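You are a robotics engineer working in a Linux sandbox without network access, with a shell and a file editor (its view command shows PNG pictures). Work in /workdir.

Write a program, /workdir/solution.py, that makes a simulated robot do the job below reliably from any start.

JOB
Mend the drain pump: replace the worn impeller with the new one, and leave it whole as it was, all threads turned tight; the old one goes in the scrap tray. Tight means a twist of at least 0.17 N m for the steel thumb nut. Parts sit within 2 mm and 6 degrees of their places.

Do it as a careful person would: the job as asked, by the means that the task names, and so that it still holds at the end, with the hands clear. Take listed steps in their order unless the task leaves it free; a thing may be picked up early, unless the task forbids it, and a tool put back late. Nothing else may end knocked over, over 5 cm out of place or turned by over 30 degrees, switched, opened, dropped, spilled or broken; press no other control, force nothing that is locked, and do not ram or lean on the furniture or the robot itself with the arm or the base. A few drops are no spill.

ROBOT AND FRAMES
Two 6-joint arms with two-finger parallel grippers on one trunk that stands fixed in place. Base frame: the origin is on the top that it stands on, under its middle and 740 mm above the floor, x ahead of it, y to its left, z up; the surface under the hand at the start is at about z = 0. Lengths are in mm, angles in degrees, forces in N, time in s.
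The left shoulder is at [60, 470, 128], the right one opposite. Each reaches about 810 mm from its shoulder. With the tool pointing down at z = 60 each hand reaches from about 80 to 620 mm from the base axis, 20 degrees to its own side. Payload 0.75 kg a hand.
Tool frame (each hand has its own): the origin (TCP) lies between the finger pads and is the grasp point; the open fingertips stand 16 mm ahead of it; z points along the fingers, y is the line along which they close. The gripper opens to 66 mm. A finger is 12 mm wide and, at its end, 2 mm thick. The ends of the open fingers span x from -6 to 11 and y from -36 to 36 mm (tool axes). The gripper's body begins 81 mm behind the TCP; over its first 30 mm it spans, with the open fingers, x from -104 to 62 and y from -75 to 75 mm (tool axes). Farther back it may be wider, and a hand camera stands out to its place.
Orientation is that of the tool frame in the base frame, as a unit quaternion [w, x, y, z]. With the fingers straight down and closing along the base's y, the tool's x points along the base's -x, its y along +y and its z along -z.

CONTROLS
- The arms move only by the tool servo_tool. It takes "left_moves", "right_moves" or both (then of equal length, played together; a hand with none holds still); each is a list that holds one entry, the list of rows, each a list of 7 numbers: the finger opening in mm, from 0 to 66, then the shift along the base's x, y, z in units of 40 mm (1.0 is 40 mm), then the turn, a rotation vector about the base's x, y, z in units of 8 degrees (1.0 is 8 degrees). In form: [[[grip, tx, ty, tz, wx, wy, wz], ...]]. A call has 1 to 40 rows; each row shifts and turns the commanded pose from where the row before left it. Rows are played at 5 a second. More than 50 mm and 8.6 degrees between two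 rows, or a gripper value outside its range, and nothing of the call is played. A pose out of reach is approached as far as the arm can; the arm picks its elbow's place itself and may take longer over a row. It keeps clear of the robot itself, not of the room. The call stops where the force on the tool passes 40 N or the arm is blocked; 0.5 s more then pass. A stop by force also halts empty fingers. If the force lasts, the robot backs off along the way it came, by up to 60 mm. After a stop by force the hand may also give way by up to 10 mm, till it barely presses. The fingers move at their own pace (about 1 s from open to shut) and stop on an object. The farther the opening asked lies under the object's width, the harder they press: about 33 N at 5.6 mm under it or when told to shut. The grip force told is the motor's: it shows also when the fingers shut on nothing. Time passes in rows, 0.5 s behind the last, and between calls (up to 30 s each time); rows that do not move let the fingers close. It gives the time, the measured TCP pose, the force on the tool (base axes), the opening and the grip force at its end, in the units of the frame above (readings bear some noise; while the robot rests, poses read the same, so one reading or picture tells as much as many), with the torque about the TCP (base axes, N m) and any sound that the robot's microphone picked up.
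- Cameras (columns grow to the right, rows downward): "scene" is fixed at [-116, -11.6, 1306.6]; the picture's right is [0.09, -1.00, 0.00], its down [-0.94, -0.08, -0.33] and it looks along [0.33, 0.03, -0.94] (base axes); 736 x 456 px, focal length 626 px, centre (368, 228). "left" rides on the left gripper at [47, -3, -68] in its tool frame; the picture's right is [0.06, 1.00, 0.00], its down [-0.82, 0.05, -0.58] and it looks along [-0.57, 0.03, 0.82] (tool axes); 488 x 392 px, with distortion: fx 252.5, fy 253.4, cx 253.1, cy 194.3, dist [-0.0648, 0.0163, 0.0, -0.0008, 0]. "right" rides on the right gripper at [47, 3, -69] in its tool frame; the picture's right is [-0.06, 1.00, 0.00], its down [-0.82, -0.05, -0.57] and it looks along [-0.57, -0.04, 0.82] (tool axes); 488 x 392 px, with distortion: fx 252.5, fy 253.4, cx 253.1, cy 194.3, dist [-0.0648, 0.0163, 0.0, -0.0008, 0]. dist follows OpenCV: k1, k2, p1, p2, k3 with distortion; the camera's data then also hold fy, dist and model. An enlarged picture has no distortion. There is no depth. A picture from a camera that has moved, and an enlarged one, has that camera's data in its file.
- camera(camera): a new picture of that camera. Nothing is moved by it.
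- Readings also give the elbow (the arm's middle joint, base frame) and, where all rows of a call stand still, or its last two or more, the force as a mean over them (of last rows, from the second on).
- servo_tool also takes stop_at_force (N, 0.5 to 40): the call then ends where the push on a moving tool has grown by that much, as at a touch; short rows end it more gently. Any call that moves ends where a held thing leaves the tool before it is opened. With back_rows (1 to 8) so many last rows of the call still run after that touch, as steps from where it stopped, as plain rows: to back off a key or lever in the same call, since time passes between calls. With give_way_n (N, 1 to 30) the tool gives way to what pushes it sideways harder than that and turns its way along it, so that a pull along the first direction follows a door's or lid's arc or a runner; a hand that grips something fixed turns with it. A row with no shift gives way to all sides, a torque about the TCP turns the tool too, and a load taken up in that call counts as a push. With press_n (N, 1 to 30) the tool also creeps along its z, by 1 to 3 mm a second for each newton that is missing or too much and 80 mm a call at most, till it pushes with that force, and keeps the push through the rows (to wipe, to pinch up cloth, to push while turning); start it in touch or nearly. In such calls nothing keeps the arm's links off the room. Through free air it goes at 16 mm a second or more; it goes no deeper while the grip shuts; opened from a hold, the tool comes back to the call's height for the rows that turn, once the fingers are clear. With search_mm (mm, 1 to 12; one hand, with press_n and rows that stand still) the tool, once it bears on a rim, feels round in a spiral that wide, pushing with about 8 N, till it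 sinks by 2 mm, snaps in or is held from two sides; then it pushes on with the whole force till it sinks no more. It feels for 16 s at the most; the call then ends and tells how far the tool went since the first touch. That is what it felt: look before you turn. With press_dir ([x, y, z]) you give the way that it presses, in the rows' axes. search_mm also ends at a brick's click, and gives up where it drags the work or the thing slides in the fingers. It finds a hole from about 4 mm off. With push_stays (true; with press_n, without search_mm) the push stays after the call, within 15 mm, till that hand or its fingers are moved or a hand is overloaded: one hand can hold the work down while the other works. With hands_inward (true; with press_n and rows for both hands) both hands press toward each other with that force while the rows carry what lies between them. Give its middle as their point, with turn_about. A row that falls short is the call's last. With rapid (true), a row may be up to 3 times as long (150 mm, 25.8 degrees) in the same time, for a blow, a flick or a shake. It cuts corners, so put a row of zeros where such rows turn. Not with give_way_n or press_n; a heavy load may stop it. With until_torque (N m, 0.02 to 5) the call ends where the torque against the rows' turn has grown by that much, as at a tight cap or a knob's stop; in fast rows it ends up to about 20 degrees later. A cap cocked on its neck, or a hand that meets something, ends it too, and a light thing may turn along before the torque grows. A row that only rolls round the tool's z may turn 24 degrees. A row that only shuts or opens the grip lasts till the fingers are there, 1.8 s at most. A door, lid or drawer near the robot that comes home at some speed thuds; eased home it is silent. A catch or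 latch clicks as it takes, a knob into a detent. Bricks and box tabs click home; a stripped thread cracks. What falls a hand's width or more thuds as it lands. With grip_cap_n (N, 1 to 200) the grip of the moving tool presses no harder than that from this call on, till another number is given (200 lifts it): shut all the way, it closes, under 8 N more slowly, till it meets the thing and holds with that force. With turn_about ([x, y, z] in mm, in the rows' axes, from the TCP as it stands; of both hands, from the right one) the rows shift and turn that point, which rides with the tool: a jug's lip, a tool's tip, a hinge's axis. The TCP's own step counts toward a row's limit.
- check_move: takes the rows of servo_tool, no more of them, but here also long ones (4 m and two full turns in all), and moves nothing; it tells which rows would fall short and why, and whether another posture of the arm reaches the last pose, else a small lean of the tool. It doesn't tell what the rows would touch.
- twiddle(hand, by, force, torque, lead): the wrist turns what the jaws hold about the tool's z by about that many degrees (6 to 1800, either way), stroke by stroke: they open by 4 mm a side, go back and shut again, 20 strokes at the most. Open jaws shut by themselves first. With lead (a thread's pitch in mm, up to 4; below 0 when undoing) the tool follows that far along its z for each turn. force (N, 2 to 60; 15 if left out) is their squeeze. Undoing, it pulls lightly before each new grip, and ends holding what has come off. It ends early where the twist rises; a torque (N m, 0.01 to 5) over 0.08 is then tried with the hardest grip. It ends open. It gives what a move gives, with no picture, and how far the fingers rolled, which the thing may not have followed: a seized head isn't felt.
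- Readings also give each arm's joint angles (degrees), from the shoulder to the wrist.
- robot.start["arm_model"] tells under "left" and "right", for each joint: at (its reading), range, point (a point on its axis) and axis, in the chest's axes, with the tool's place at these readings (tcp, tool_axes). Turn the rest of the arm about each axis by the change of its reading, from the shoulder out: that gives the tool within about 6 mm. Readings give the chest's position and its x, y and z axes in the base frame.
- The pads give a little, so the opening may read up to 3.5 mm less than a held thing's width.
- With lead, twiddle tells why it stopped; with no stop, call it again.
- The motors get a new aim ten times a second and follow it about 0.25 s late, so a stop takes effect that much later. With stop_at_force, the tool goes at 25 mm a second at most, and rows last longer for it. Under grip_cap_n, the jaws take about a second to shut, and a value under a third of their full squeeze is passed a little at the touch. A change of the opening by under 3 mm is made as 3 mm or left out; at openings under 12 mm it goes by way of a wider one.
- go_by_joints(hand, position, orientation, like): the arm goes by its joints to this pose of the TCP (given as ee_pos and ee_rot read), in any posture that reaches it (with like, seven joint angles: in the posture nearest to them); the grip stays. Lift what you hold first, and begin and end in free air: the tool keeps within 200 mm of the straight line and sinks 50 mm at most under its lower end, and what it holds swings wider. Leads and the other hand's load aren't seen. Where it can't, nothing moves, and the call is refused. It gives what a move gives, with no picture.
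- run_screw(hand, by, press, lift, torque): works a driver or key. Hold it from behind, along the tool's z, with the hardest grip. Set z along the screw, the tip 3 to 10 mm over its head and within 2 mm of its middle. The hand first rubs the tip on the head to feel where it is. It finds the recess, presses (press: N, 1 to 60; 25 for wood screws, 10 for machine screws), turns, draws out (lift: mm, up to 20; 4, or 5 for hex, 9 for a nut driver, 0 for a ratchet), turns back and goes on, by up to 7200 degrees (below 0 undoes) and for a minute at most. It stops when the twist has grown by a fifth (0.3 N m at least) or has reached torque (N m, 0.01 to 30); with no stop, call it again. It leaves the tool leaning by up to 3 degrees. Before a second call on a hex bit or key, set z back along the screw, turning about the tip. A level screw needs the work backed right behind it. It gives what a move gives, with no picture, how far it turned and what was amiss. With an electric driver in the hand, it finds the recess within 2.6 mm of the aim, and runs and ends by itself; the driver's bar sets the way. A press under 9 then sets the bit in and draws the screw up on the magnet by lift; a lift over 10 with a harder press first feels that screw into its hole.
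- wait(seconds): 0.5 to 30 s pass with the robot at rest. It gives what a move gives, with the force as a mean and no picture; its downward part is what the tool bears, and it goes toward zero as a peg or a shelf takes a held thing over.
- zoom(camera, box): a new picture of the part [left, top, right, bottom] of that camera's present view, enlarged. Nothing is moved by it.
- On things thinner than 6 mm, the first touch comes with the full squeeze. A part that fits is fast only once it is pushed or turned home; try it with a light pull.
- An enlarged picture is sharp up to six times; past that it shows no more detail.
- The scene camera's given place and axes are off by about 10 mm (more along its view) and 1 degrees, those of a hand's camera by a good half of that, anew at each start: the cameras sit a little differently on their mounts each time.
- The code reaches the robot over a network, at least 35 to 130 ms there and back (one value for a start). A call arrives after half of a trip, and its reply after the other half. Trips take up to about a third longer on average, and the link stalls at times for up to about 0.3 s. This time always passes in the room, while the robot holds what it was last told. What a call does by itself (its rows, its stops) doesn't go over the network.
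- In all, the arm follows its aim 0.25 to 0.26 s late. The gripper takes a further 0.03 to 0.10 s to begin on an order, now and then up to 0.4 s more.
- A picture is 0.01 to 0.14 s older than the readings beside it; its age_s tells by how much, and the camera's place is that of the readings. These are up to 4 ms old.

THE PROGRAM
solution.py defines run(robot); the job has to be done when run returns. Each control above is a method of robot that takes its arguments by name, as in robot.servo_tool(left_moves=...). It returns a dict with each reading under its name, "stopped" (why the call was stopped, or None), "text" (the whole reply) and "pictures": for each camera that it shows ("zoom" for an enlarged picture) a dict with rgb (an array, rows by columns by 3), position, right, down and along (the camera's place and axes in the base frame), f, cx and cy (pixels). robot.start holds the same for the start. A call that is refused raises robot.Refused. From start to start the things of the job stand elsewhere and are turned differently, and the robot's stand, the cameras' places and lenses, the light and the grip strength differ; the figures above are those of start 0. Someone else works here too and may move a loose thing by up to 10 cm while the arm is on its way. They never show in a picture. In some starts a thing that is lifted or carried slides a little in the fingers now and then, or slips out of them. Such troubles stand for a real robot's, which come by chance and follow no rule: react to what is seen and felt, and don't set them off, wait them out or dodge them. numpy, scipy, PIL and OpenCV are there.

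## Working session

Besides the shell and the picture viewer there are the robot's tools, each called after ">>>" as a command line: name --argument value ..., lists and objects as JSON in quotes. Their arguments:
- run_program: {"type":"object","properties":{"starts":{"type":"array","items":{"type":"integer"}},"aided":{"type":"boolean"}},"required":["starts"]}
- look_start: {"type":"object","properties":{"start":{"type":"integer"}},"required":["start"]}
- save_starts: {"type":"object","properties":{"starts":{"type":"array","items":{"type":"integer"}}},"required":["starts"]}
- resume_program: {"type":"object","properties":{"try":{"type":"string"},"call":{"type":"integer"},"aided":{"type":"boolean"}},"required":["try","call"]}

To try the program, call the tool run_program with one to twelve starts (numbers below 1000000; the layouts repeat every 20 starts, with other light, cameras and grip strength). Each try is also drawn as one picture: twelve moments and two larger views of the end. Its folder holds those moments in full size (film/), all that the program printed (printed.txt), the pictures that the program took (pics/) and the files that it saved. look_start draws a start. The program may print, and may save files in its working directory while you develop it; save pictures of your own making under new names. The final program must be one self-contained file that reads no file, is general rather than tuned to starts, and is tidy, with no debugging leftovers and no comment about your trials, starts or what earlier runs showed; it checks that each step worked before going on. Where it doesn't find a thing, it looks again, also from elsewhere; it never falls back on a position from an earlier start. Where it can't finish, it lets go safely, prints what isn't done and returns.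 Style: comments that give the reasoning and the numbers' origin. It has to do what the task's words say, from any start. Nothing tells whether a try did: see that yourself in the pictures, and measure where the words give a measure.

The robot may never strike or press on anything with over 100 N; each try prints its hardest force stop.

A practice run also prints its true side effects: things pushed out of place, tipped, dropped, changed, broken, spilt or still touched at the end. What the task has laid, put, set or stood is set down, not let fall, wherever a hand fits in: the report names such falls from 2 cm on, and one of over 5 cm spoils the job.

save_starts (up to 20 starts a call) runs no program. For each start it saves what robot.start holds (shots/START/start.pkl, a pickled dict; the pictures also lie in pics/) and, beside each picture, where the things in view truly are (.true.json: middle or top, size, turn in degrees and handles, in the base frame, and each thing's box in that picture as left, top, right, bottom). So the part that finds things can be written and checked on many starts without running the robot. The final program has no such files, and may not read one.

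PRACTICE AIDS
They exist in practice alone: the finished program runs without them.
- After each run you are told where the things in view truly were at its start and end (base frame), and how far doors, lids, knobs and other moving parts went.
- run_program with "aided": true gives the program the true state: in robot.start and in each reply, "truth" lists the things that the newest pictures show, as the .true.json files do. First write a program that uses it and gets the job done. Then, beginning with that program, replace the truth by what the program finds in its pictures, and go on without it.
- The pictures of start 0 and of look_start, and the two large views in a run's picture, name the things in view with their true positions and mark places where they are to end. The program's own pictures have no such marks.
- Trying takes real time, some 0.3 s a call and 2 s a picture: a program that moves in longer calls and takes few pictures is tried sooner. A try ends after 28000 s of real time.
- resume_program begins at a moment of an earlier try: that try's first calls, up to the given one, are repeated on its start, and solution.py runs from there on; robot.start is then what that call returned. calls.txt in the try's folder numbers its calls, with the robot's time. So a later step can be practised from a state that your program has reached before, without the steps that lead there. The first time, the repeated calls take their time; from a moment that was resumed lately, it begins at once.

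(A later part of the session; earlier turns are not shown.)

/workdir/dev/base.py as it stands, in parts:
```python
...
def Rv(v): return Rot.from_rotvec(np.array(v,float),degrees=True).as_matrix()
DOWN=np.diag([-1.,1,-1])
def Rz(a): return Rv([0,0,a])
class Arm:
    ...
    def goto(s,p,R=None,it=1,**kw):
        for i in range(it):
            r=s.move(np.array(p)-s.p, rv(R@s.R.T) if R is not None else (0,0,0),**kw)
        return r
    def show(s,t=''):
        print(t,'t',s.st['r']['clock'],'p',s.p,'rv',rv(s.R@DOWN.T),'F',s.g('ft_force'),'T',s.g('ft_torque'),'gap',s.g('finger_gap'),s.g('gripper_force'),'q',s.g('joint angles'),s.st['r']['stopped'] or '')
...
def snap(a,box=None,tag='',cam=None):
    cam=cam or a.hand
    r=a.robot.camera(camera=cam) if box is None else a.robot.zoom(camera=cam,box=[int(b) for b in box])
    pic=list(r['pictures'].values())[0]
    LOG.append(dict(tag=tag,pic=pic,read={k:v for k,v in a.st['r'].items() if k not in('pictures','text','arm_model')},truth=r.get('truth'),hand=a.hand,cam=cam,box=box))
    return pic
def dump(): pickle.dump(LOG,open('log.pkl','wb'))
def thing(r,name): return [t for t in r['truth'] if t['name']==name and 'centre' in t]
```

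```bash
cd /workdir; head -36 runs/003_start6/printed.txt | cut -c1-220; ls runs/003_start6 runs/003_start6/pics; cat > dev/mont.py <<'EOF'
import sys,glob
from PIL import Image
def mont(fs,out,cols=3,scale=1):
    ims=[Image.open(f) if isinstance(f,str) else Image.fromarray(f) for f in fs]
    ims=[i.resize((int(i.width*scale),int(i.height*scale)),Image.LANCZOS) if scale!=1 else i for i in ims]
    w=max(i.width for i in ims); h=max(i.height for i in ims)
    cols=min(cols,len(ims))
    W=Image.new('RGB',(w*cols,h*((len(ims)+cols-1)//cols)))
    for k,i in enumerate(ims): W.paste(i,(w*(k%cols),h*(k//cols)))
    W.save(out)
if __name__=='__main__':
    mont(sys.argv[3:],'/workdir/m1.png',int(sys.argv[1]),float(sys.argv[2]))
EOF
python3 dev/mont.py 4 1 $(ls runs/003_start6/pics/*.png | grep -v 000_)
```

```text
/workdir/runs/003_start6 ['.link', 'solution.py', 'printed.txt', 'pics'] True
start t 2.6 p [317.2 156.2 270.5] rv [ 1.03  0.8  -0.34] F [-1.3, 1.9, -0.7] T [-0.02, -0.02, -0.01] gap 66.0 0.2 q [50.7, 11.1, 0.0, 67.6, 0.0, 102.7, 50.4] 
zero t 3.4 p [317.2 156.2 270.5] rv [ 1.03  0.8  -0.34] F [-1.3, 1.0, -0.2] T [-0.03, -0.02, -0.03] gap 66.0 0.1 q [50.7, 11.1, 0.0, 67.6, 0.0, 102.7, 50.4] 
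zero t 4.2 p [317.2 156.2 270.5] rv [ 1.03  0.8  -0.34] F [-0.6, 0.8, -0.5] T [-0.05, 0.0, 0.0] gap 66.0 0.1 q [50.7, 11.1, 0.0, 67.6, 0.0, 102.7, 50.4] 
zero t 5.0 p [317.2 156.2 270.6] rv [ 1.03  0.8  -0.34] F [-0.4, 0.5, -1.5] T [-0.04, 0.01, 0.02] gap 66.0 0.0 q [50.7, 11.1, 0.0, 67.5, 0.0, 102.7, 50.4] 
[0, 0, 5] [-1.   1.2  4.3] [ 1.15  0.92 -0.34] [-2.3, 3.7, -3.3]
[0, 0, -5] [ 1.6 -2.2  0.6] [ 0.57  0.46 -0.34] [1.2, -0.8, 2.2]
[0, 0, -5] [ 0.3 -0.4 -8.1] [ 0.8   0.69 -0.34] [1.0, -1.3, 1.6]
[0, 0, 5] [-1.6  1.3  2.1] [ 1.26  1.03 -0.34] [-2.9, 2.7, -3.0]
[1, 0, 0] [ 0.8 -0.5  1.5] [ 1.03  0.8  -0.34] [-2.1, 2.6, -1.3]
[1, 0, 0] [ 0.1 -0.1 -0.1] [ 1.03  0.92 -0.34] [-2.9, 3.0, -2.2]
[1, 0, 0] [ 0.4 -0.3  0.6] [ 1.03  0.8  -0.34] [-2.6, 3.3, -2.3]
[1, 0, 0] [0.7 0.7 0. ] [ 1.03  0.8  -0.23] [-2.5, 2.5, -2.1]
[1, 0, 0] [ 0.6 -0.2 -0.3] [ 1.03  0.92 -0.23] [-3.3, 2.6, -3.5]
[-1, 0, 0] [0.  0.  0.1] [ 1.15  0.92 -0.23] [-3.6, 2.1, -2.9]
[-1, 0, 0] [0.  0.  0.1] [ 1.15  0.92 -0.23] [-0.1, 0.4, 0.7]
[-1, 0, 0] [ 0.2 -0.2  0. ] [ 1.03  0.8  -0.23] [0.8, -0.2, 0.2]
[-1, 0, 0] [ 0.1 -0.2 -0.1] [ 0.92  0.8  -0.23] [0.6, -0.7, 1.0]
[-1, 0, 0] [ 0.   0.3 -2.1] [ 1.15  0.92 -0.23] [2.9, -2.8, 2.9]
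[0, 1, 0] [-0.2  0.5 -1.3] [ 1.26  1.03 -0.23] [2.9, -3.5, 1.5]
[0, 1, 0] [-0.4  0.1 -0.6] [ 1.37  1.15 -0.23] [2.8, -2.5, 2.4]
[0, 1, 0] [-0.7  0.9 -1.1] [ 1.37  1.15 -0.23] [4.1, -3.5, 2.1]
[0, 1, 0] [-0.4  0.4  0.2] [ 1.37  1.15 -0.23] [2.2, -4.0, 2.2]
[0, -1, 0] [-0.1  0.1  0.1] [ 1.37  1.15 -0.23] [3.0, -1.9, 0.6]
[0, -1, 0] [0.  0.  0.1] [ 1.37  1.15 -0.23] [-0.2, -1.1, -0.4]
[0, -1, 0] [-0.2 -0.2  0.8] [ 1.37  1.15 -0.23] [-0.9, 2.6, -2.9]
[0, -1, 0] [0.3 0.3 1.1] [ 1.26  1.15 -0.23] [-1.8, 2.7, -2.5]
[0, 0, 1] [ 0.2 -0.8  2.7] [ 1.15  0.92 -0.23] [-2.1, 2.9, -2.2]
[0, 0, 1] [-0.2  0.3  0.2] [ 1.26  1.03 -0.23] [-1.5, 3.5, -2.2]
[0, 0, 1] [ 0.  -0.1  0.1] [ 1.26  1.03 -0.23] [-1.7, 2.3, -2.4]
[0, 0, 1] [-0.3  0.5  1.7] [ 1.26  1.03 -0.23] [-2.3, 2.7, -2.6]
[0, 0, -1] [-0.2  0.   0.7] [ 1.15  0.92 -0.23] [-1.0, 0.9, -0.6]
[0, 0, -1] [ 0.9 -0.9  0.1] [ 0.92  0.8  -0.23] [-0.2, 0.3, 0.9]
[0, 0, -1] [ 0.3 -0.7 -0.5] [ 0.8   0.57 -0.23] [1.9, -0.8, 1.5]
[0, 0, -1] [-0.1  0.1 -2. ] [ 0.92  0.69 -0.23] [2.4, -1.5, 1.1]
 t 29.8 p [318.3 156.1 271.1] rv [ 0.92  0.69 -0.34] F [1.4, -2.5, 1.8] T [0.03, 0.03, -0.03] gap 66.0 0.0 q [50.5, 11.2, 0.0, 67.2, 0.0, 102.7, 50.2] 
runs/003_start6:
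calls.txt
film
film.png
log.pkl
pics
printed.txt
solution.py

runs/003_start6/pics:
000_left.json
000_left.png
000_right.json
000_right.png
000_scene.json
000_scene.png
041_left.json
041_left.png
043_left.json
043_left.png
045_left.json
045_left.png
048_left.json
048_left.png
049_zoom.json
049_zoom.png
054_left.json
054_left.png
059_left.json
059_left.png
064_left.json
064_left.png
068_left.json
068_left.png
069_zoom.json
069_zoom.png
```

View /workdir/m1.png

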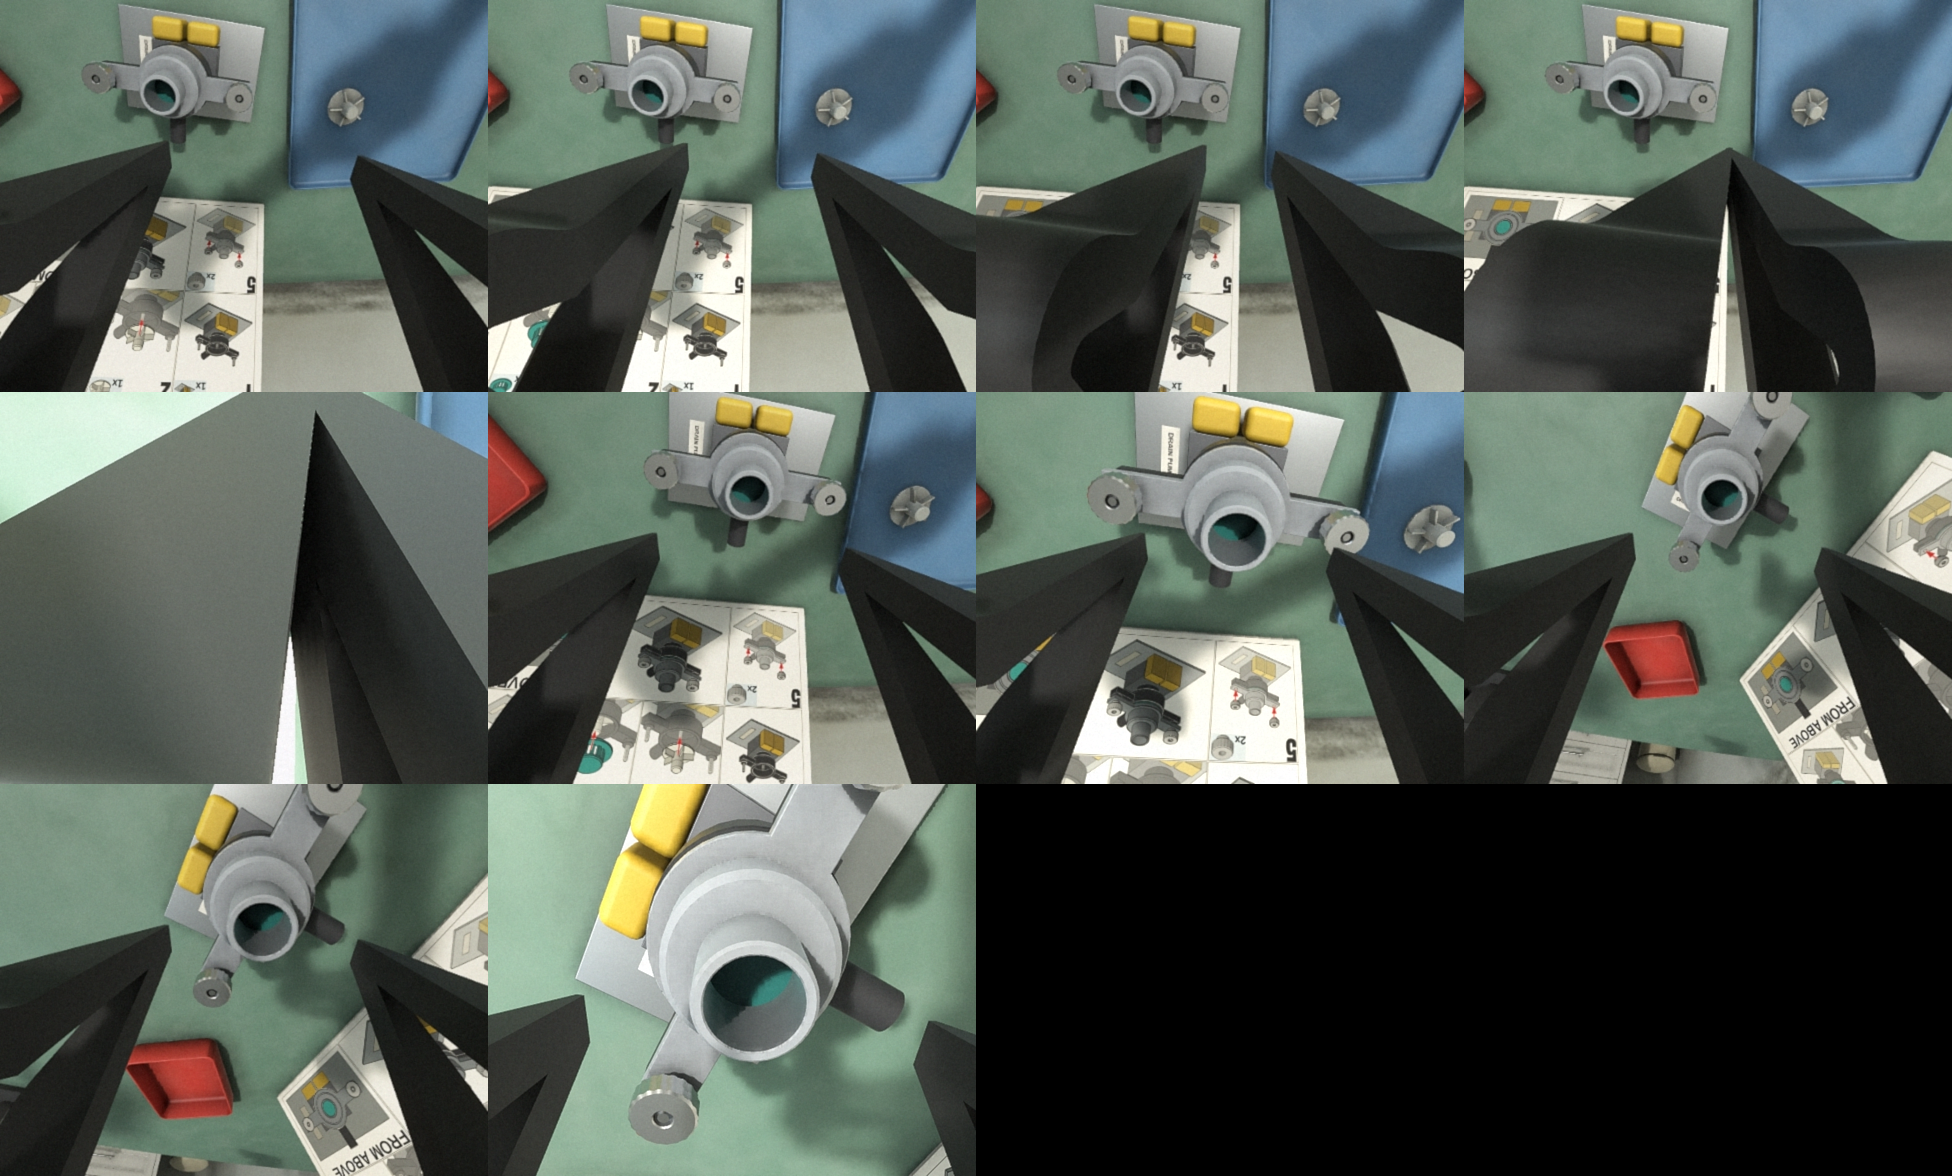

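```bash
cd /workdir; cat > dev/e2.py <<'EOF'
def look_at(a,target,az,el,dist):
    # put camera so that it looks at target from azimuth az, angle el from the vertical
    along=-np.array([np.sin(np.radians(el))*np.cos(np.radians(az)),np.sin(np.radians(el))*np.sin(np.radians(az)),np.cos(np.radians(el))])
    R=Rz(az-180)@Rv([0,-(el-15),0])@DOWN
    cam=np.array(target)-along*dist
    p=cam-R@np.array([47,-3,-68])
    a.goto(p,R); a.show()
def zoom_on(a,target,half,tag=''):
    pic=snap(a,tag=tag+'full')
    d=np.array(target)-pic['position']; u=pic['cx']+pic['f']*(d@pic['right'])/(d@pic['along']); v=pic['cy']+pic['f']*(d@pic['down'])/(d@pic['along'])
    h=half*pic['f']/(d@pic['along'])
    snap(a,[max(0,u-h),max(0,v-h*.8),min(488,u+h),min(392,v+h*.8)],tag)
def run(robot):
    st={'r':robot.start}; L=Arm(robot,'left',st); Rr=Arm(robot,'right',st)
    c=np.array(thing(robot.start,'pump cover')[0]['centre']); c[2]=80
    t=time.time()
    Rr.goto([250,-380,300]); L.goto([300,150,300])
    for az,el in ((180,10),(140,45),(100,60),(60,40),(100,20)):
        look_at(L,c,az,el,260); zoom_on(L,c,110)
    L.goto([250,380,300],DOWN)
    for az,el in ((-140,45),(-100,60),(-70,30)):
        look_at(Rr,c,az,el,260); zoom_on(Rr,c,110)
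    print(time.time()-t)
    dump()
EOF
cat dev/base.py dev/e2.py > solution.py
```

```text
(no output)
```

>>> run_program --starts '[8]' --aided true

```text
start 8: the program ran to its end; ended at 23 s after 27 calls; force stops 0; side effects: none; picture: runs/004_start8/film.png
truly, at the start (base frame, mm): pump motor middle [249.0, 21.0, 56.0], turned -123.0 degrees; new impeller middle [339.0, 292.0, 18.0], turned -80.0 degrees; lint strainer middle [246.0, 23.0, 95.0], turned -123.0 degrees; pump cover middle [246.0, 23.0, 113.0], turned -123.0 degrees; steel thumb nut middle [278.0, 73.0, 103.0], turned -123.0 degrees; steel thumb nut middle [214.0, -28.0, 103.0], turned -123.0 degrees; scrap tray top [308.0, -229.0, 4.0], turned -67.0 degrees; scrap tray middle [308.0, -229.0, 18.0], turned -67.0 degrees; pump leaflet middle [540.0, -78.0, 133.0], turned -100.0 degrees; pump parts tray middle [320.0, 349.0, 8.0], turned -80.0 degrees
truly, at the end (base frame, mm): pump motor middle [249.0, 21.0, 56.0], turned -123.0 degrees; new impeller middle [339.0, 292.0, 18.0], turned -80.0 degrees; lint strainer middle [246.0, 23.0, 95.0], turned -123.0 degrees; pump cover middle [246.0, 23.0, 113.0], turned -123.0 degrees; steel thumb nut middle [278.0, 73.0, 103.0], turned -123.0 degrees; steel thumb nut middle [214.0, -28.0, 103.0], turned -123.0 degrees; scrap tray top [308.0, -229.0, 4.0], turned -67.0 degrees; scrap tray middle [308.0, -229.0, 18.0], turned -67.0 degrees; pump leaflet middle [540.0, -78.0, 133.0], turned -100.0 degrees; pump parts tray middle [320.0, 349.0, 8.0], turned -80.0 degrees
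 t 4.9 p [242.7  30.2 267.4] rv [ 0.    4.59 -0.34] F [-2.0, 5.4, -3.6] T [0.0, -0.05, -0.03] gap 66.0 0.1 q [65.7, 30.6, 0.0, 37.8, 4.6, 113.5, 67.0] 
 t 7.0 p [162.   95.3 225.5] rv [-10.87 -27.65 -38.99] F [0.2, -2.7, 1.1] T [-0.01, 0.04, 0.02] gap 66.0 0.1 q [84.7, -8.6, 0.0, 105.0, -21.9, 63.4, 51.1] 
 t 8.9 p [223.6 163.3 198.2] rv [-31.99 -37.09 -76.34] F [1.6, -1.6, 1.4] T [-0.01, 0.01, -0.02] gap 66.0 0.1 q [49.6, -24.1, 0.0, 131.0, 36.6, 38.6, -53.3] 
 t 10.8 p [294.9 108.  235.8] rv [ -27.46  -14.29 -116.37] F [-2.3, 3.3, -1.2] T [0.0, 0.04, 0.04] gap 66.0 0.2 q [45.8, 8.3, 0.0, 81.8, 25.1, 83.9, -74.5] 
 t 12.8 p [243.2  56.9 259.6] rv [ -2.5   -4.   -81.43] F [-0.9, 4.3, -2.3] T [-0.04, 0.0, -0.06] gap 66.0 0.2 q [65.9, 16.7, 0.0, 61.6, 0.5, 97.4, -15.6] 
 t 18.7 p [158.5 -49.  217. ] rv [  9.69 -28.02  39.25] F [-0.7, -2.7, -2.0] T [-0.07, 0.04, 0.0] gap 66.0 0.1 q [86.3, 0.6, 0.0, 96.3, -23.3, 64.4, 53.0] 
 t 20.6 p [ 218.7 -112.4  199.5] rv [ 32.21 -36.92  75.49] F [1.5, 3.6, -0.3] T [0.04, 0.02, 0.01] gap 66.0 0.1 q [57.9, -16.6, 0.0, 124.5, 30.8, 33.1, -42.3] 
 t 22.6 p [267.3 -44.3 249.3] rv [ 15.85  -9.67 108.52] F [-2.4, -4.6, -1.9] T [0.01, 0.03, -0.02] gap 66.0 0.0 q [58.7, 16.7, 0.0, 65.1, 12.8, 89.0, -49.9] 
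17.211236000061035
```

```bash
cd /workdir; python3 dev/mont.py 4 1 $(ls runs/004_start8/pics/*zoom.png)
```

```text
(no output)
```

View /workdir/m1.png

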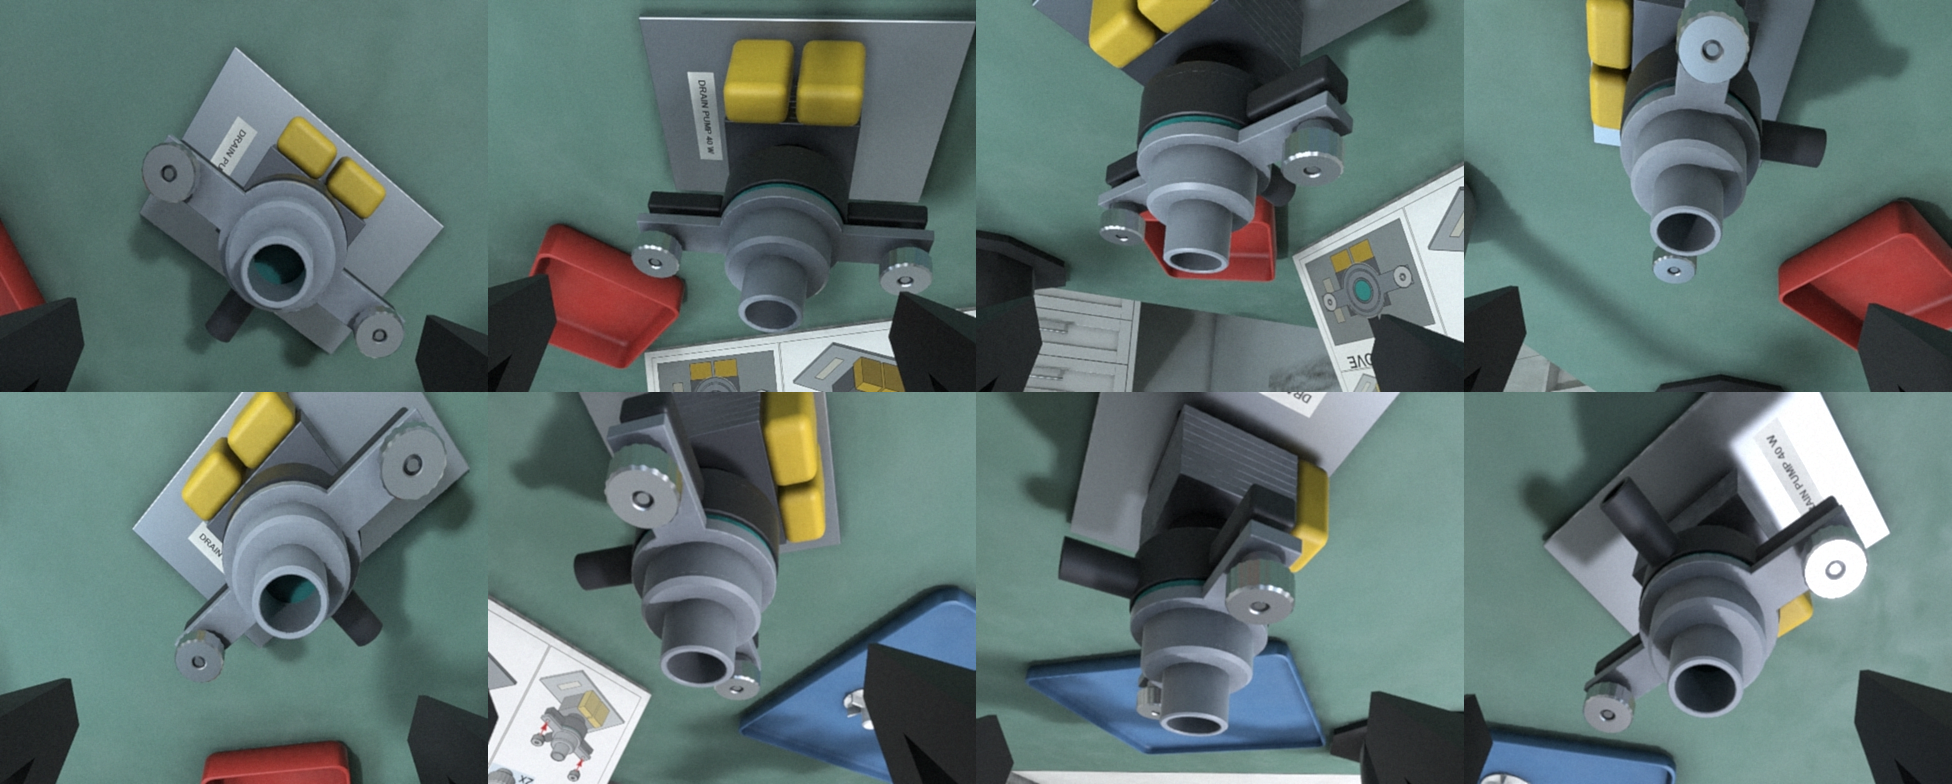

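```bash
cd /workdir; cat > dev/vis.py <<'EOF'
import numpy as np, cv2
from scipy.spatial.transform import Rotation as Rot
np.set_printoptions(precision=2, suppress=True, linewidth=200)
def Rv(v): return Rot.from_rotvec(np.array(v,float),degrees=True).as_matrix()
def rv(R): return Rot.from_matrix(R).as_rotvec(degrees=True)
def Rz(a): return Rv([0,0,a])
def pose(R=np.eye(3),t=(0,0,0)):
    T=np.eye(4); T[:3,:3]=R; T[:3,3]=t; return T
inv=np.linalg.inv
def apply(T,P): return np.asarray(P,float)@T[:3,:3].T+T[:3,3]
def unit(v): return v/np.linalg.norm(v,axis=-1,keepdims=True)
def R_of(q): return Rot.from_quat([q[1],q[2],q[3],q[0]]).as_matrix()
class View:
    def __init__(s,pic):
        rgb=np.ascontiguousarray(pic['rgb']); s.f,s.cx,s.cy=pic['f'],pic['cx'],pic['cy']
        if 'dist' in pic:
            K=np.array([[s.f,0,s.cx-.5],[0,pic['fy'],s.cy-.5],[0,0,1]]); K2=K.copy(); K2[1,1]=s.f
            rgb=cv2.undistort(rgb,K,np.array(pic['dist'],float),None,K2)
        s.rgb=rgb; s.h,s.w=rgb.shape[:2]
        R=Rot.from_matrix(np.array([pic['right'],pic['down'],pic['along']]).T).as_matrix()
        s.T=pose(R,pic['position'])
        s.img=cv2.GaussianBlur(np.sqrt(rgb.astype(np.float32)+4)*16,(0,0),0.7)
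    def px(s,Pc): return np.stack([s.cx-.5+s.f*Pc[...,0]/Pc[...,2],s.cy-.5+s.f*Pc[...,1]/Pc[...,2]],-1)
    def ray(s,uv):
        uv=np.asarray(uv,float); return np.stack([(uv[...,0]+.5-s.cx)/s.f,(uv[...,1]+.5-s.cy)/s.f,np.ones(uv.shape[:-1])],-1)
def cyl(r,z0,z1,x=0,y=0,bore=0,edges='tbs'): return dict(k='c',r=r,z0=z0,z1=z1,x=x,y=y,bore=bore,e=edges)
def box(x0,x1,y0,y1,z0,z1,r=0,edges='tbs'): return dict(k='b',lo=np.array([x0,y0,z0],float),hi=np.array([x1,y1,z1],float),r=r,e=edges)
def outline(solids,eye,step=None,N=40):
    P,T,I=[],[],[]
    def line(a,b,i):
        L=np.linalg.norm(b-a); n=N//3 if step is None else int(L/step)
        if n<1: return
        P.append(a+np.outer((np.arange(n)+.5)/n,b-a)); T.append(np.tile((b-a)/L,(n,1))); I.append(np.full(n,i))
    def circle(c,r,i):
        n=N if step is None else max(8,int(2*np.pi*r/step)); a=np.arange(n)*2*np.pi/n
        P.append(c+r*np.stack([np.cos(a),np.sin(a),0*a],1)); T.append(np.stack([-np.sin(a),np.cos(a),0*a],1)); I.append(np.full(n,i))
    for i,s in enumerate(solids):
        if s['k']=='c':
            top=np.array([s['x'],s['y'],s['z1']],float); bot=np.array([s['x'],s['y'],s['z0']],float)
            if 't' in s['e']:
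                circle(top,s['r'],i)
                if s['bore']: circle(top,s['bore'],i)
            if 'b' in s['e']: circle(bot,s['r'],i)
            if 's' in s['e']:
                d=eye[:2]-top[:2]; D=np.linalg.norm(d)
                if D>s['r'] or step is None:
                    for sg in (1,-1):
                        a=np.arctan2(d[1],d[0])+sg*np.arccos(min(1,s['r']/D)); o=s['r']*np.array([np.cos(a),np.sin(a),0])
                        line(bot+o,top+o,i)
        else:
            lo,hi,r=s['lo']+s['r'],s['hi']-s['r'],s['r']
            for ax in range(3):
                b,c=(ax+1)%3,(ax+2)%3
                for sb in (-1,1):
                    for sc in (-1,1):
                        kind='s' if ax==2 else 't' if (sc if c==2 else sb)>0 else 'b'
                        if kind not in s['e']: continue
                        p=lo.copy(); p[b]=hi[b] if sb>0 else lo[b]; p[c]=hi[c] if sc>0 else lo[c]
                        q=p.copy(); q[ax]=hi[ax]
                        if r:
                            n=unit(np.cross(q-p,eye-p)); n*=np.sign(n[b]*sb+n[c]*sc)
                            if n[b]*sb<0 or n[c]*sc<0: n=n*0
                            p=p+r*n; q=q+r*n
                        line(p,q,i)
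    return np.concatenate(P),np.concatenate(T),np.concatenate(I)
def hidden(solids,eye,P,eps=0.25):
    D=eye-P; out=np.zeros(len(P),bool)
    D=np.where(np.abs(D)<1e-9,1e-9,D)
    for s in solids:
        if s['k']=='b':
            m=eps+0.3*s['r']
            a=(s['lo']+m-P)/D; b=(s['hi']-m-P)/D
            out|=np.maximum(np.minimum(a,b).max(1),0)<np.minimum(np.maximum(a,b).min(1),1)
        else:
            a=(s['z0']+eps-P[:,2])/D[:,2]; b=(s['z1']-eps-P[:,2])/D[:,2]
            t0=np.maximum(np.minimum(a,b),0); t1=np.minimum(np.maximum(a,b),1)
            o=P[:,:2]-[s['x'],s['y']]; d=D[:,:2]
            rad=lambda t: np.linalg.norm(o+d*t[:,None],axis=1)
            near=rad(np.clip(-(o*d).sum(1)/(d*d).sum(1),t0,t1)); far=np.maximum(rad(t0),rad(t1))
            out|=(t0<t1)&(near<s['r']-eps)&(far>s['bore']+eps)
    return out
def normals(v,Pc,Tc):
    uv=v.px(Pc); t=unit(v.px(Pc+0.01*Tc)-uv+1e-12); return uv,np.stack([-t[:,1],t[:,0]],1)
def profile(v,uv,n,W,ds=0.5):
    s=np.arange(-W-ds,W+1.5*ds,ds); t=np.stack([n[:,1],-n[:,0]],1)
    acc=0
    for k in (-1.5,0,1.5):
        q=(uv[:,None]+s[None,:,None]*n[:,None]+k*t[:,None]).astype(np.float32)
        acc=acc+cv2.remap(v.img,q[...,0],q[...,1],cv2.INTER_CUBIC,borderMode=cv2.BORDER_REPLICATE)/3
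    return s[1:-1],np.linalg.norm(acc[:,2:]-acc[:,:-2],axis=2)/(2*ds)
def candidates(v,uv,n,W,thr=3.0,K=3):
    s,g=profile(v,uv,n,W+1)
    a,b,c=g[:,:-2],g[:,1:-1],g[:,2:]
    pk=np.where((b>a)&(b>=c)&(b>thr),b,0)
    off=s[1:-1]+0.5*0.5*(a-c)/np.minimum(a-2*b+c,-1e-6)
    idx=np.argsort(-pk,1)[:,:K]
    return np.take_along_axis(off,idx,1),np.take_along_axis(pk,idx,1)
def fit(v,solids,T,Ws=(12,8,5,3,2),mask=None,verbose=False):
    for W in Ws:
        eye=inv(T)[:3,3]
        c=apply(T,[0,0,60])
        P,Tn,_=outline(solids,eye,step=4*c[2]/v.f)
        Pc=apply(T,P); uv,n=normals(v,Pc,Tn@T[:3,:3].T)
        ok=~hidden(solids,eye,P)&(Pc[:,2]>20)&(uv>3).all(1)&(uv[:,0]<v.w-4)&(uv[:,1]<v.h-4)
        P,uv,n=P[ok],uv[ok],n[ok]
        off,g=candidates(v,uv,n,W)
        for it in range(6):
            sg=max(0.6,W*0.5*0.8**it)
            Pc=apply(T,P); d=((v.px(Pc)-uv)*n).sum(1)
            r=off-d[:,None]; w=g/(g+8)*np.exp(-.5*(r/sg)**2)
            ws=w.sum(1); rr=(w*r).sum(1)/(ws+1e-9); ww=ws/(ws+0.3)
            a=np.stack([n[:,0],n[:,1],-(n[:,0]*Pc[:,0]+n[:,1]*Pc[:,1])/Pc[:,2]],1)*(v.f/Pc[:,2:])
            c=Pc.mean(0); J=np.hstack([a,np.cross(Pc-c,a)])
            H=J.T@(J*ww[:,None])+np.diag([1,1,1,1e4,1e4,1e4])*.05*sg**2
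            x=np.linalg.solve(H,J.T@(ww*rr))
            R=Rot.from_rotvec(x[3:]).as_matrix(); T=pose(R,c-R@c+x[:3])@T
        score=((np.abs(r)<1)&(g>0)).any(1).mean()
        if verbose: print(W,len(P),score)
    return T,score
def draw(v,solids,T,sc=2,img=None,col=(255,0,255)):
    im=cv2.resize(v.rgb,None,fx=sc,fy=sc,interpolation=cv2.INTER_CUBIC) if img is None else img
    eye=inv(T)[:3,3]; P,_,_=outline(solids,eye,step=3*apply(T,[0,0,60])[2]/v.f/sc*2)
    P=P[~hidden(solids,eye,P)]; Pc=apply(T,P); Pc=Pc[Pc[:,2]>5]
    for u in np.round((v.px(Pc)+.5)*sc-.5).astype(int):
        if 0<=u[0]<im.shape[1] and 0<=u[1]<im.shape[0]: im[u[1],u[0]]=col
    return im
EOF
cat > dev/g1.py <<'EOF'
import sys,pickle; sys.path.insert(0,'/workdir/dev')
from vis import *
from mont import mont
log=[l for l in pickle.load(open('runs/004_start8/log.pkl','rb')) if l['box']]
# hand-picked points (montage pixels) for the first poses
off=[(0,0),(488,0),(976,0),(1464,0),(0,392),(488,392),(976,392),(1464,392)]
pts={'nP':[(168,173),(655,262),(1123,235),(1673,270),(199,662),(642,498),(1260,607),(1835,570)],
'nM':[(379,336),(906,281),(1313,170),(1712,50),(412,465),(737,689),(1153,714),(1607,714)],
'sp':[(277,274),(770,313),(1196,261),(1686,229),(293,602),(697,667),(1194,723),(1705,686)]}
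X={'nP':(60,0,112),'nM':(-60,0,112),'sp':(0,0,137)}
from scipy.optimize import least_squares
Tw=pose(Rz(-123),[246,23,0])
G=dict(pz=3,cz0=89,cz1=95,dz=112,dr=24,sr=15,sb=12,ew=9,nz0=101,nr=12,hr=30,hz0=62,yx0=1,yx1=29,yy0=-48,yy1=-27,yz0=5,yz1=48,yr=4,sx=30,sy=27,sz=45,ax=68,aw=8,az0=72,az1=82,ez0=89,ez1=95,cr=31,sz1=137,nz1=112,px=80,py=55,ex=71)
def model(G):
    g=type('G',(),G)
    return [box(-g.px,g.px,-g.py,g.py,0,g.pz,edges='t'),cyl(g.cr,g.cz0,g.cz1),cyl(g.dr,g.cz1,g.dz),cyl(g.sr,g.dz,g.sz1,bore=g.sb),
      box(-g.ex,-29,-g.ew,g.ew,g.ez0,g.ez1),box(29,g.ex,-g.ew,g.ew,g.ez0,g.ez1),cyl(g.nr,g.nz0,g.nz1,60),cyl(g.nr,g.nz0,g.nz1,-60),
      cyl(g.hr,g.hz0,g.cz0,edges='bs'),box(g.yx0,g.yx1,g.yy0,g.yy1,g.yz0,g.yz1,g.yr),box(-g.yx1,-g.yx0,g.yy0,g.yy1,g.yz0,g.yz1,g.yr),
      box(-g.sx,g.sx,-g.sy,g.sy,g.pz,g.sz),box(-g.ax,g.ax,-g.aw,g.aw,g.az0,g.az1,1.5),cyl(20,45,62,edges=''),box(-8,8,28,62,64,80,edges='')]
if __name__=='__main__':
    ims=[];Ts=[]
    for i,l in enumerate(log):
        v=View(l['pic']); T0=inv(v.T)@Tw
        def mk(x): return pose(Rv(x[3:]),x[:3])@T0
        def res(x): return np.r_[np.concatenate([v.px(apply(mk(x),X[k]))-(np.array(pts[k][i])-off[i]) for k in X]),x[:3]/8,x[3:]/3]
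        x=least_squares(res,np.zeros(6)).x; T=mk(x); print(x)
        Ts.append(T); ims.append(draw(v,model(G),T,sc=1))
    pickle.dump(Ts,open('dev/Ts.pkl','wb'))
    mont(ims,'m1.png',4)
EOF
python3 dev/g1.py
```

```text
[ 0.16  4.05 16.06 -2.12  3.25  2.36]
[ 6.24 -5.71 16.56 -1.72  2.82  5.93]
[-2.37 -5.51  5.47  5.2  -2.19  2.85]
[  4.17 -12.91   6.82   4.52  -2.91   0.13]
[12.85 -6.44  8.81  3.79  1.35  1.86]
[-6.02 -3.71 -8.76  1.99 -2.94  4.56]
[ 6.23  0.01  0.9  -1.66 -5.83  4.39]
[-0.14 -3.84 -5.72 -2.89 -1.58  5.08]
```

View /workdir/m1.png

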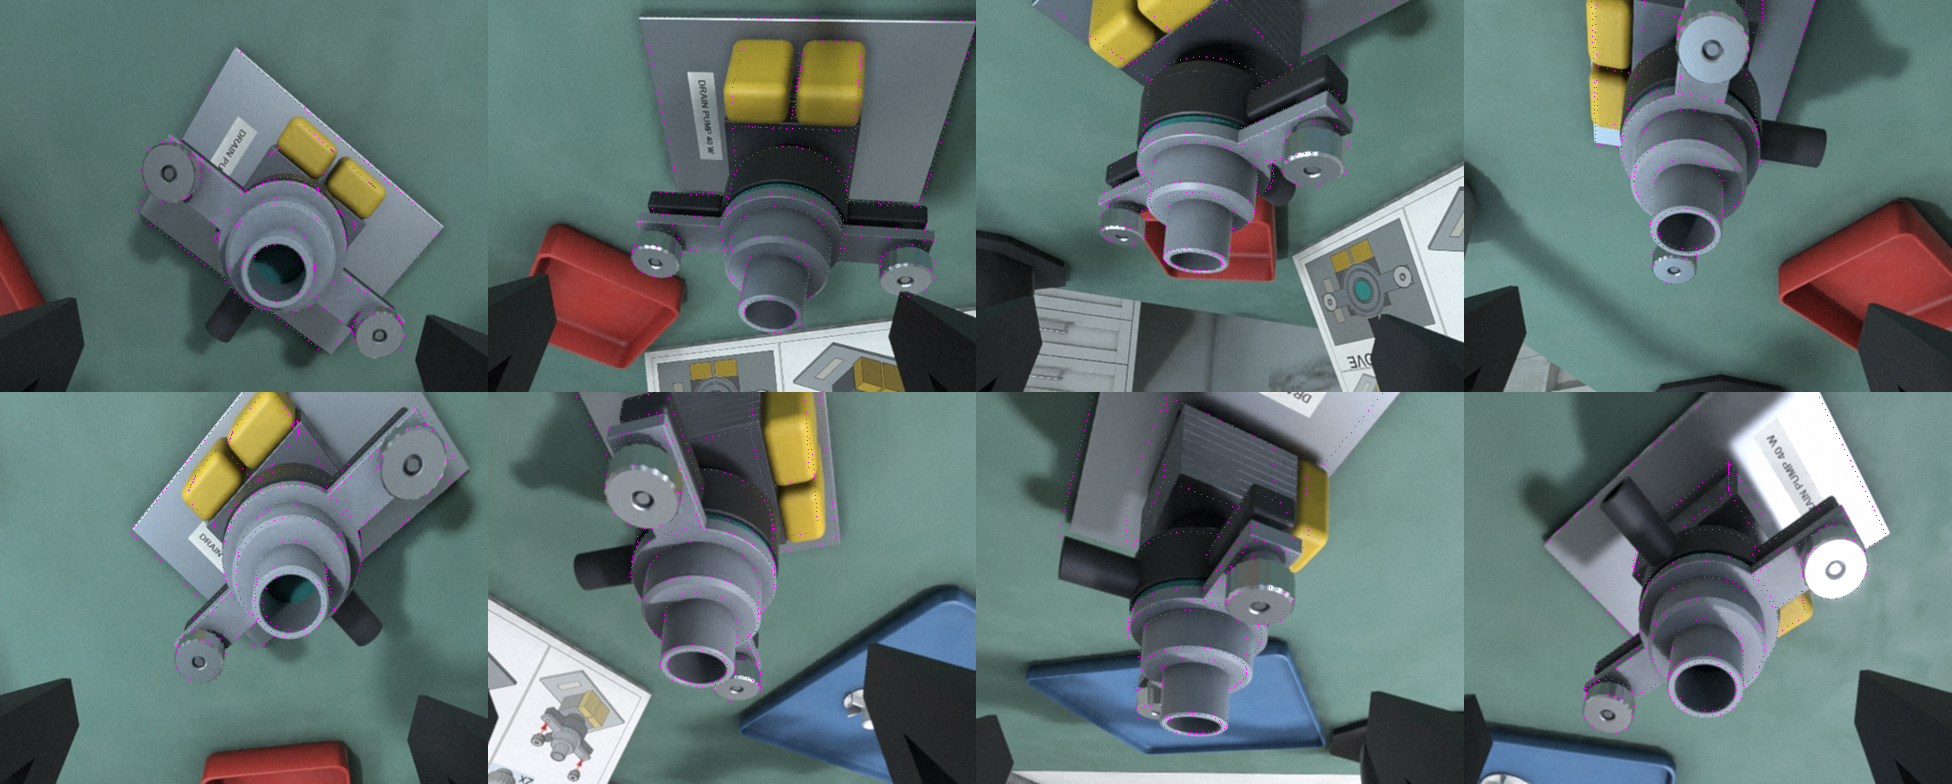

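```bash
cd /workdir; cat > dev/geofit.py <<'EOF'
from vis import *
def geofit(views,Ts,model,G,free,Ws=(10,8,6,4,3,2,2),masks=None,fixT=False,N=60):
    G=dict(G); Ts=[T.copy() for T in Ts]; nv=len(views); nf=len(free)
    models=model if isinstance(model,list) else [model]*nv
    for W in Ws:
        data=[]
        for k,(v,T) in enumerate(zip(views,Ts)):
            eye=inv(T)[:3,3]; S=models[k](G); P,Tn,I=outline(S,eye,N=N)
            Pc=apply(T,P); uv,n=normals(v,Pc,Tn@T[:3,:3].T)
            ok=~hidden(S,eye,P)&(Pc[:,2]>20)&(uv>3).all(1)&(uv[:,0]<v.w-4)&(uv[:,1]<v.h-4)
            if masks is not None and masks[k] is not None:
                q=np.clip(uv.astype(int),0,[v.w-1,v.h-1]); ok&=~masks[k][q[:,1],q[:,0]]
            P,uv,n,Pc=P[ok],uv[ok],n[ok],Pc[ok]
            off,g=candidates(v,uv,n,W)
            a=np.stack([n[:,0],n[:,1],-(n[:,0]*Pc[:,0]+n[:,1]*Pc[:,1])/Pc[:,2]],1)*(v.f/Pc[:,2:])
            c=Pc.mean(0); J=np.zeros((len(P),nf+6*nv))
            if not fixT: J[:,nf+6*k:nf+6*k+6]=np.hstack([a,np.cross(Pc-c,a)])
            for j,key in enumerate(free):
                G2=dict(G); G2[key]+=1e-3
                J[:,j]=(((outline(models[k](G2),eye,N=N)[0][ok]-P)@T[:3,:3].T)*a).sum(1)/1e-3
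            data.append((J,off,g,c))
        J=np.vstack([d[0] for d in data]); off=np.vstack([d[1] for d in data]); g=np.vstack([d[2] for d in data])
        x=np.zeros(J.shape[1])
        for it in range(8):
            sg=max(0.6,W*0.5*0.85**it)
            r=off-(J@x)[:,None]; w=g/(g+8)*np.exp(-.5*(r/sg)**2)
            ws=w.sum(1); rr=(w*r).sum(1)/(ws+1e-9); ww=ws/(ws+0.3)
            H=J.T@(J*ww[:,None])+np.diag([3]*nf+[.1,.1,.1,1e3,1e3,1e3]*nv)
            x+=np.linalg.solve(H,J.T@(ww*rr))
        for j,key in enumerate(free): G[key]+=x[j]
        for k in range(nv):
            y=x[nf+6*k:nf+6*k+6]; c=data[k][3]; R=Rot.from_rotvec(y[3:]).as_matrix(); Ts[k]=pose(R,c-R@c+y[:3])@Ts[k]
    print('inl',((np.abs(r)<1)&(g>0)).any(1).mean(),'rms',np.sqrt((ww*rr**2).sum()/ww.sum()))
    sd=np.sqrt(np.diag(inv(H)))*0.5
    print(' '.join(f'{k}={G[k]:.2f}({sd[j]:.2f})' for j,k in enumerate(free)))
    return G,Ts
EOF
cat > dev/g2.py <<'EOF'
from g1 import *
from geofit import *
Ts=pickle.load(open('dev/Ts.pkl','rb')); vs=[View(l['pic']) for l in log]
G.update(yy0=-49,yy1=-27,yz0=3,yz1=47,yx0=.5,yx1=30)
Ts=[fit(v,model(G),T)[0] for v,T in zip(vs,Ts)]
G,Ts=geofit(vs,Ts,model,G,[k for k in G if k not in('sz1',)])
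mont([draw(v,model(G),T,sc=2) for v,T in list(zip(vs,Ts))[1:7:2]]+[draw(vs[6],model(G),Ts[6])],'m1.png',2)
Tw=pose(Rz(-123),[246,23,0])
for v,T in zip(vs,Ts):
    C=Tw@inv(T); print(C[:3,3]-v.T[:3,3], rv(C[:3,:3]@v.T[:3,:3].T))
EOF
cd /workdir; PYTHONPATH=dev python3 dev/g2.py
```

```text
Traceback (most recent call last):
  File "/workdir/dev/g2.py", line 1, in <module>
    from g1 import *
  File "/workdir/dev/g1.py", line 2, in <module>
    from vis import *
  File "/workdir/dev/vis.py", line 1, in <module>
    import numpy as np, cv2
ModuleNotFoundError: No module named 'cv2'
```

View /workdir/m1.png

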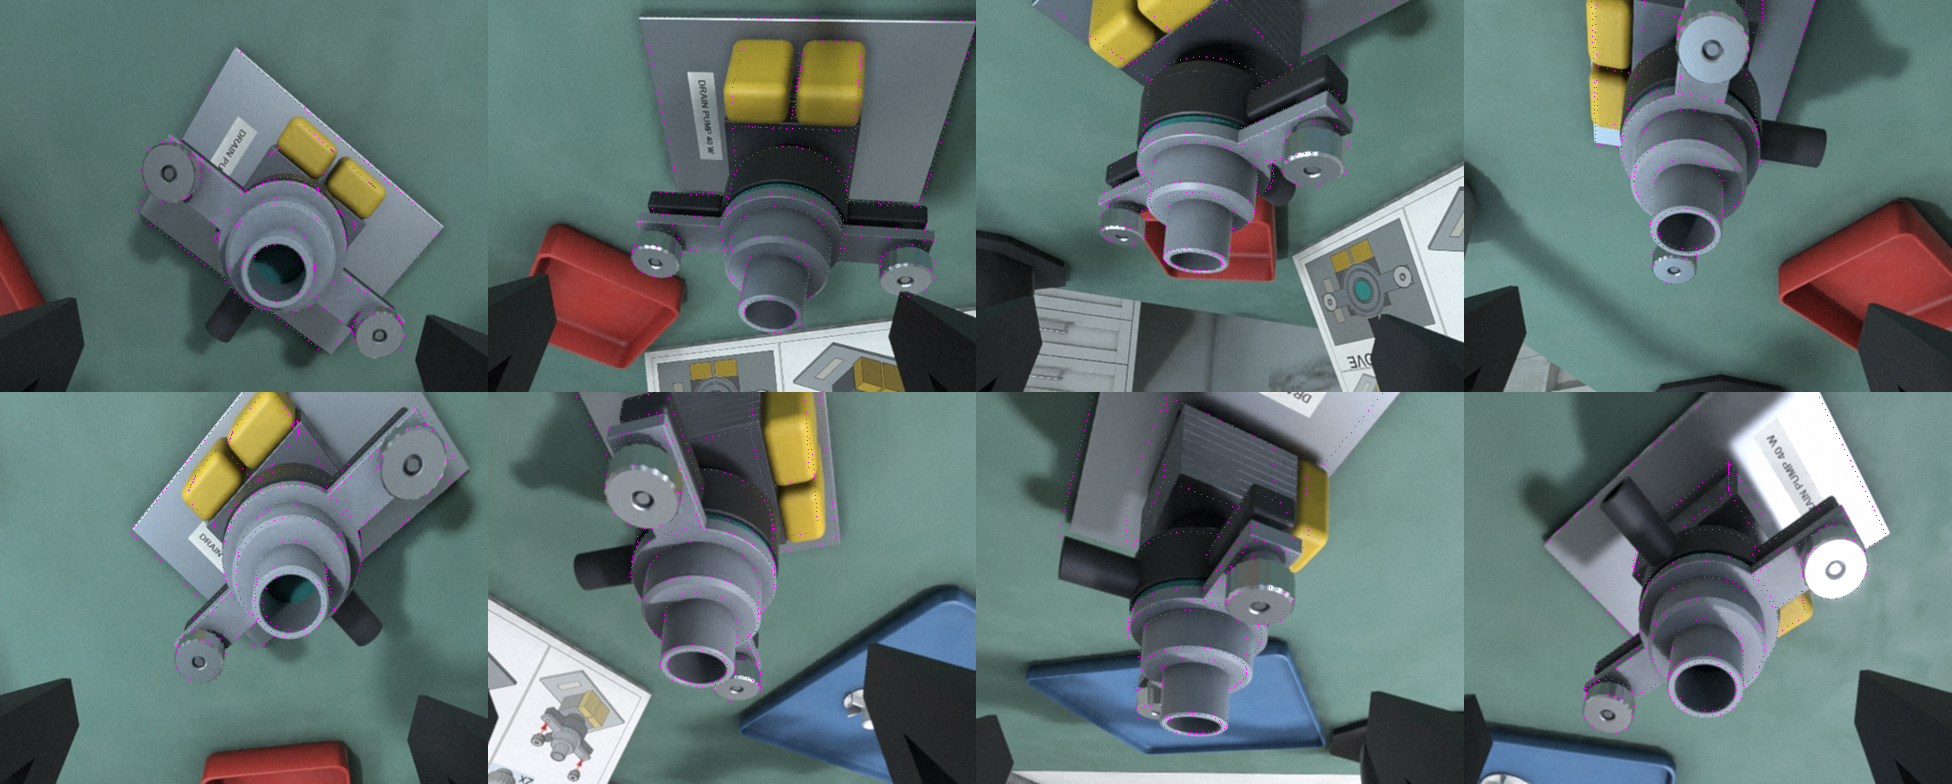

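```bash
cd /workdir; python3 dev/g2.py
```

```text
inl 0.8594053005817712 rms 0.3924922248481911
pz=5.61(0.09) cz0=86.16(0.05) cz1=95.23(0.03) dz=112.40(0.03) dr=25.00(0.01) sr=15.01(0.01) sb=11.78(0.01) ew=9.78(0.01) nz0=102.34(0.03) nr=11.96(0.01) hr=31.85(0.02) hz0=64.08(0.06) yx0=2.01(0.02) yx1=31.80(0.03) yy0=-49.98(0.03) yy1=-30.15(0.03) yz0=10.41(0.10) yz1=50.27(0.06) yr=4.70(0.07) sx=32.84(0.02) sy=30.12(0.03) sz=46.80(0.06) ax=68.71(0.03) aw=8.75(0.02) az0=72.57(0.05) az1=83.14(0.11) ez0=89.20(0.04) ez1=95.55(0.03) cr=31.08(0.01) nz1=111.49(0.02) px=79.67(0.04) py=55.02(0.03) ex=70.79(0.02)
[-12.26   4.38  13.33] [-5.07  1.66  0.06]
[-17.46   4.83   9.5 ] [-4.54  3.89  0.21]
[-3.47  7.03  8.36] [-4.9   0.63  3.82]
[-3.11  2.95  7.17] [-5.76  1.08  2.57]
[-8.01  3.86  7.24] [-5.65  2.29  0.36]
[ 0.07 11.19 -3.73] [-1.41 -4.84  4.8 ]
[-4.38  6.32 -5.71] [-1.93 -5.79  4.44]
[-4.79  3.7  -4.96] [-0.88 -3.66  3.77]
```

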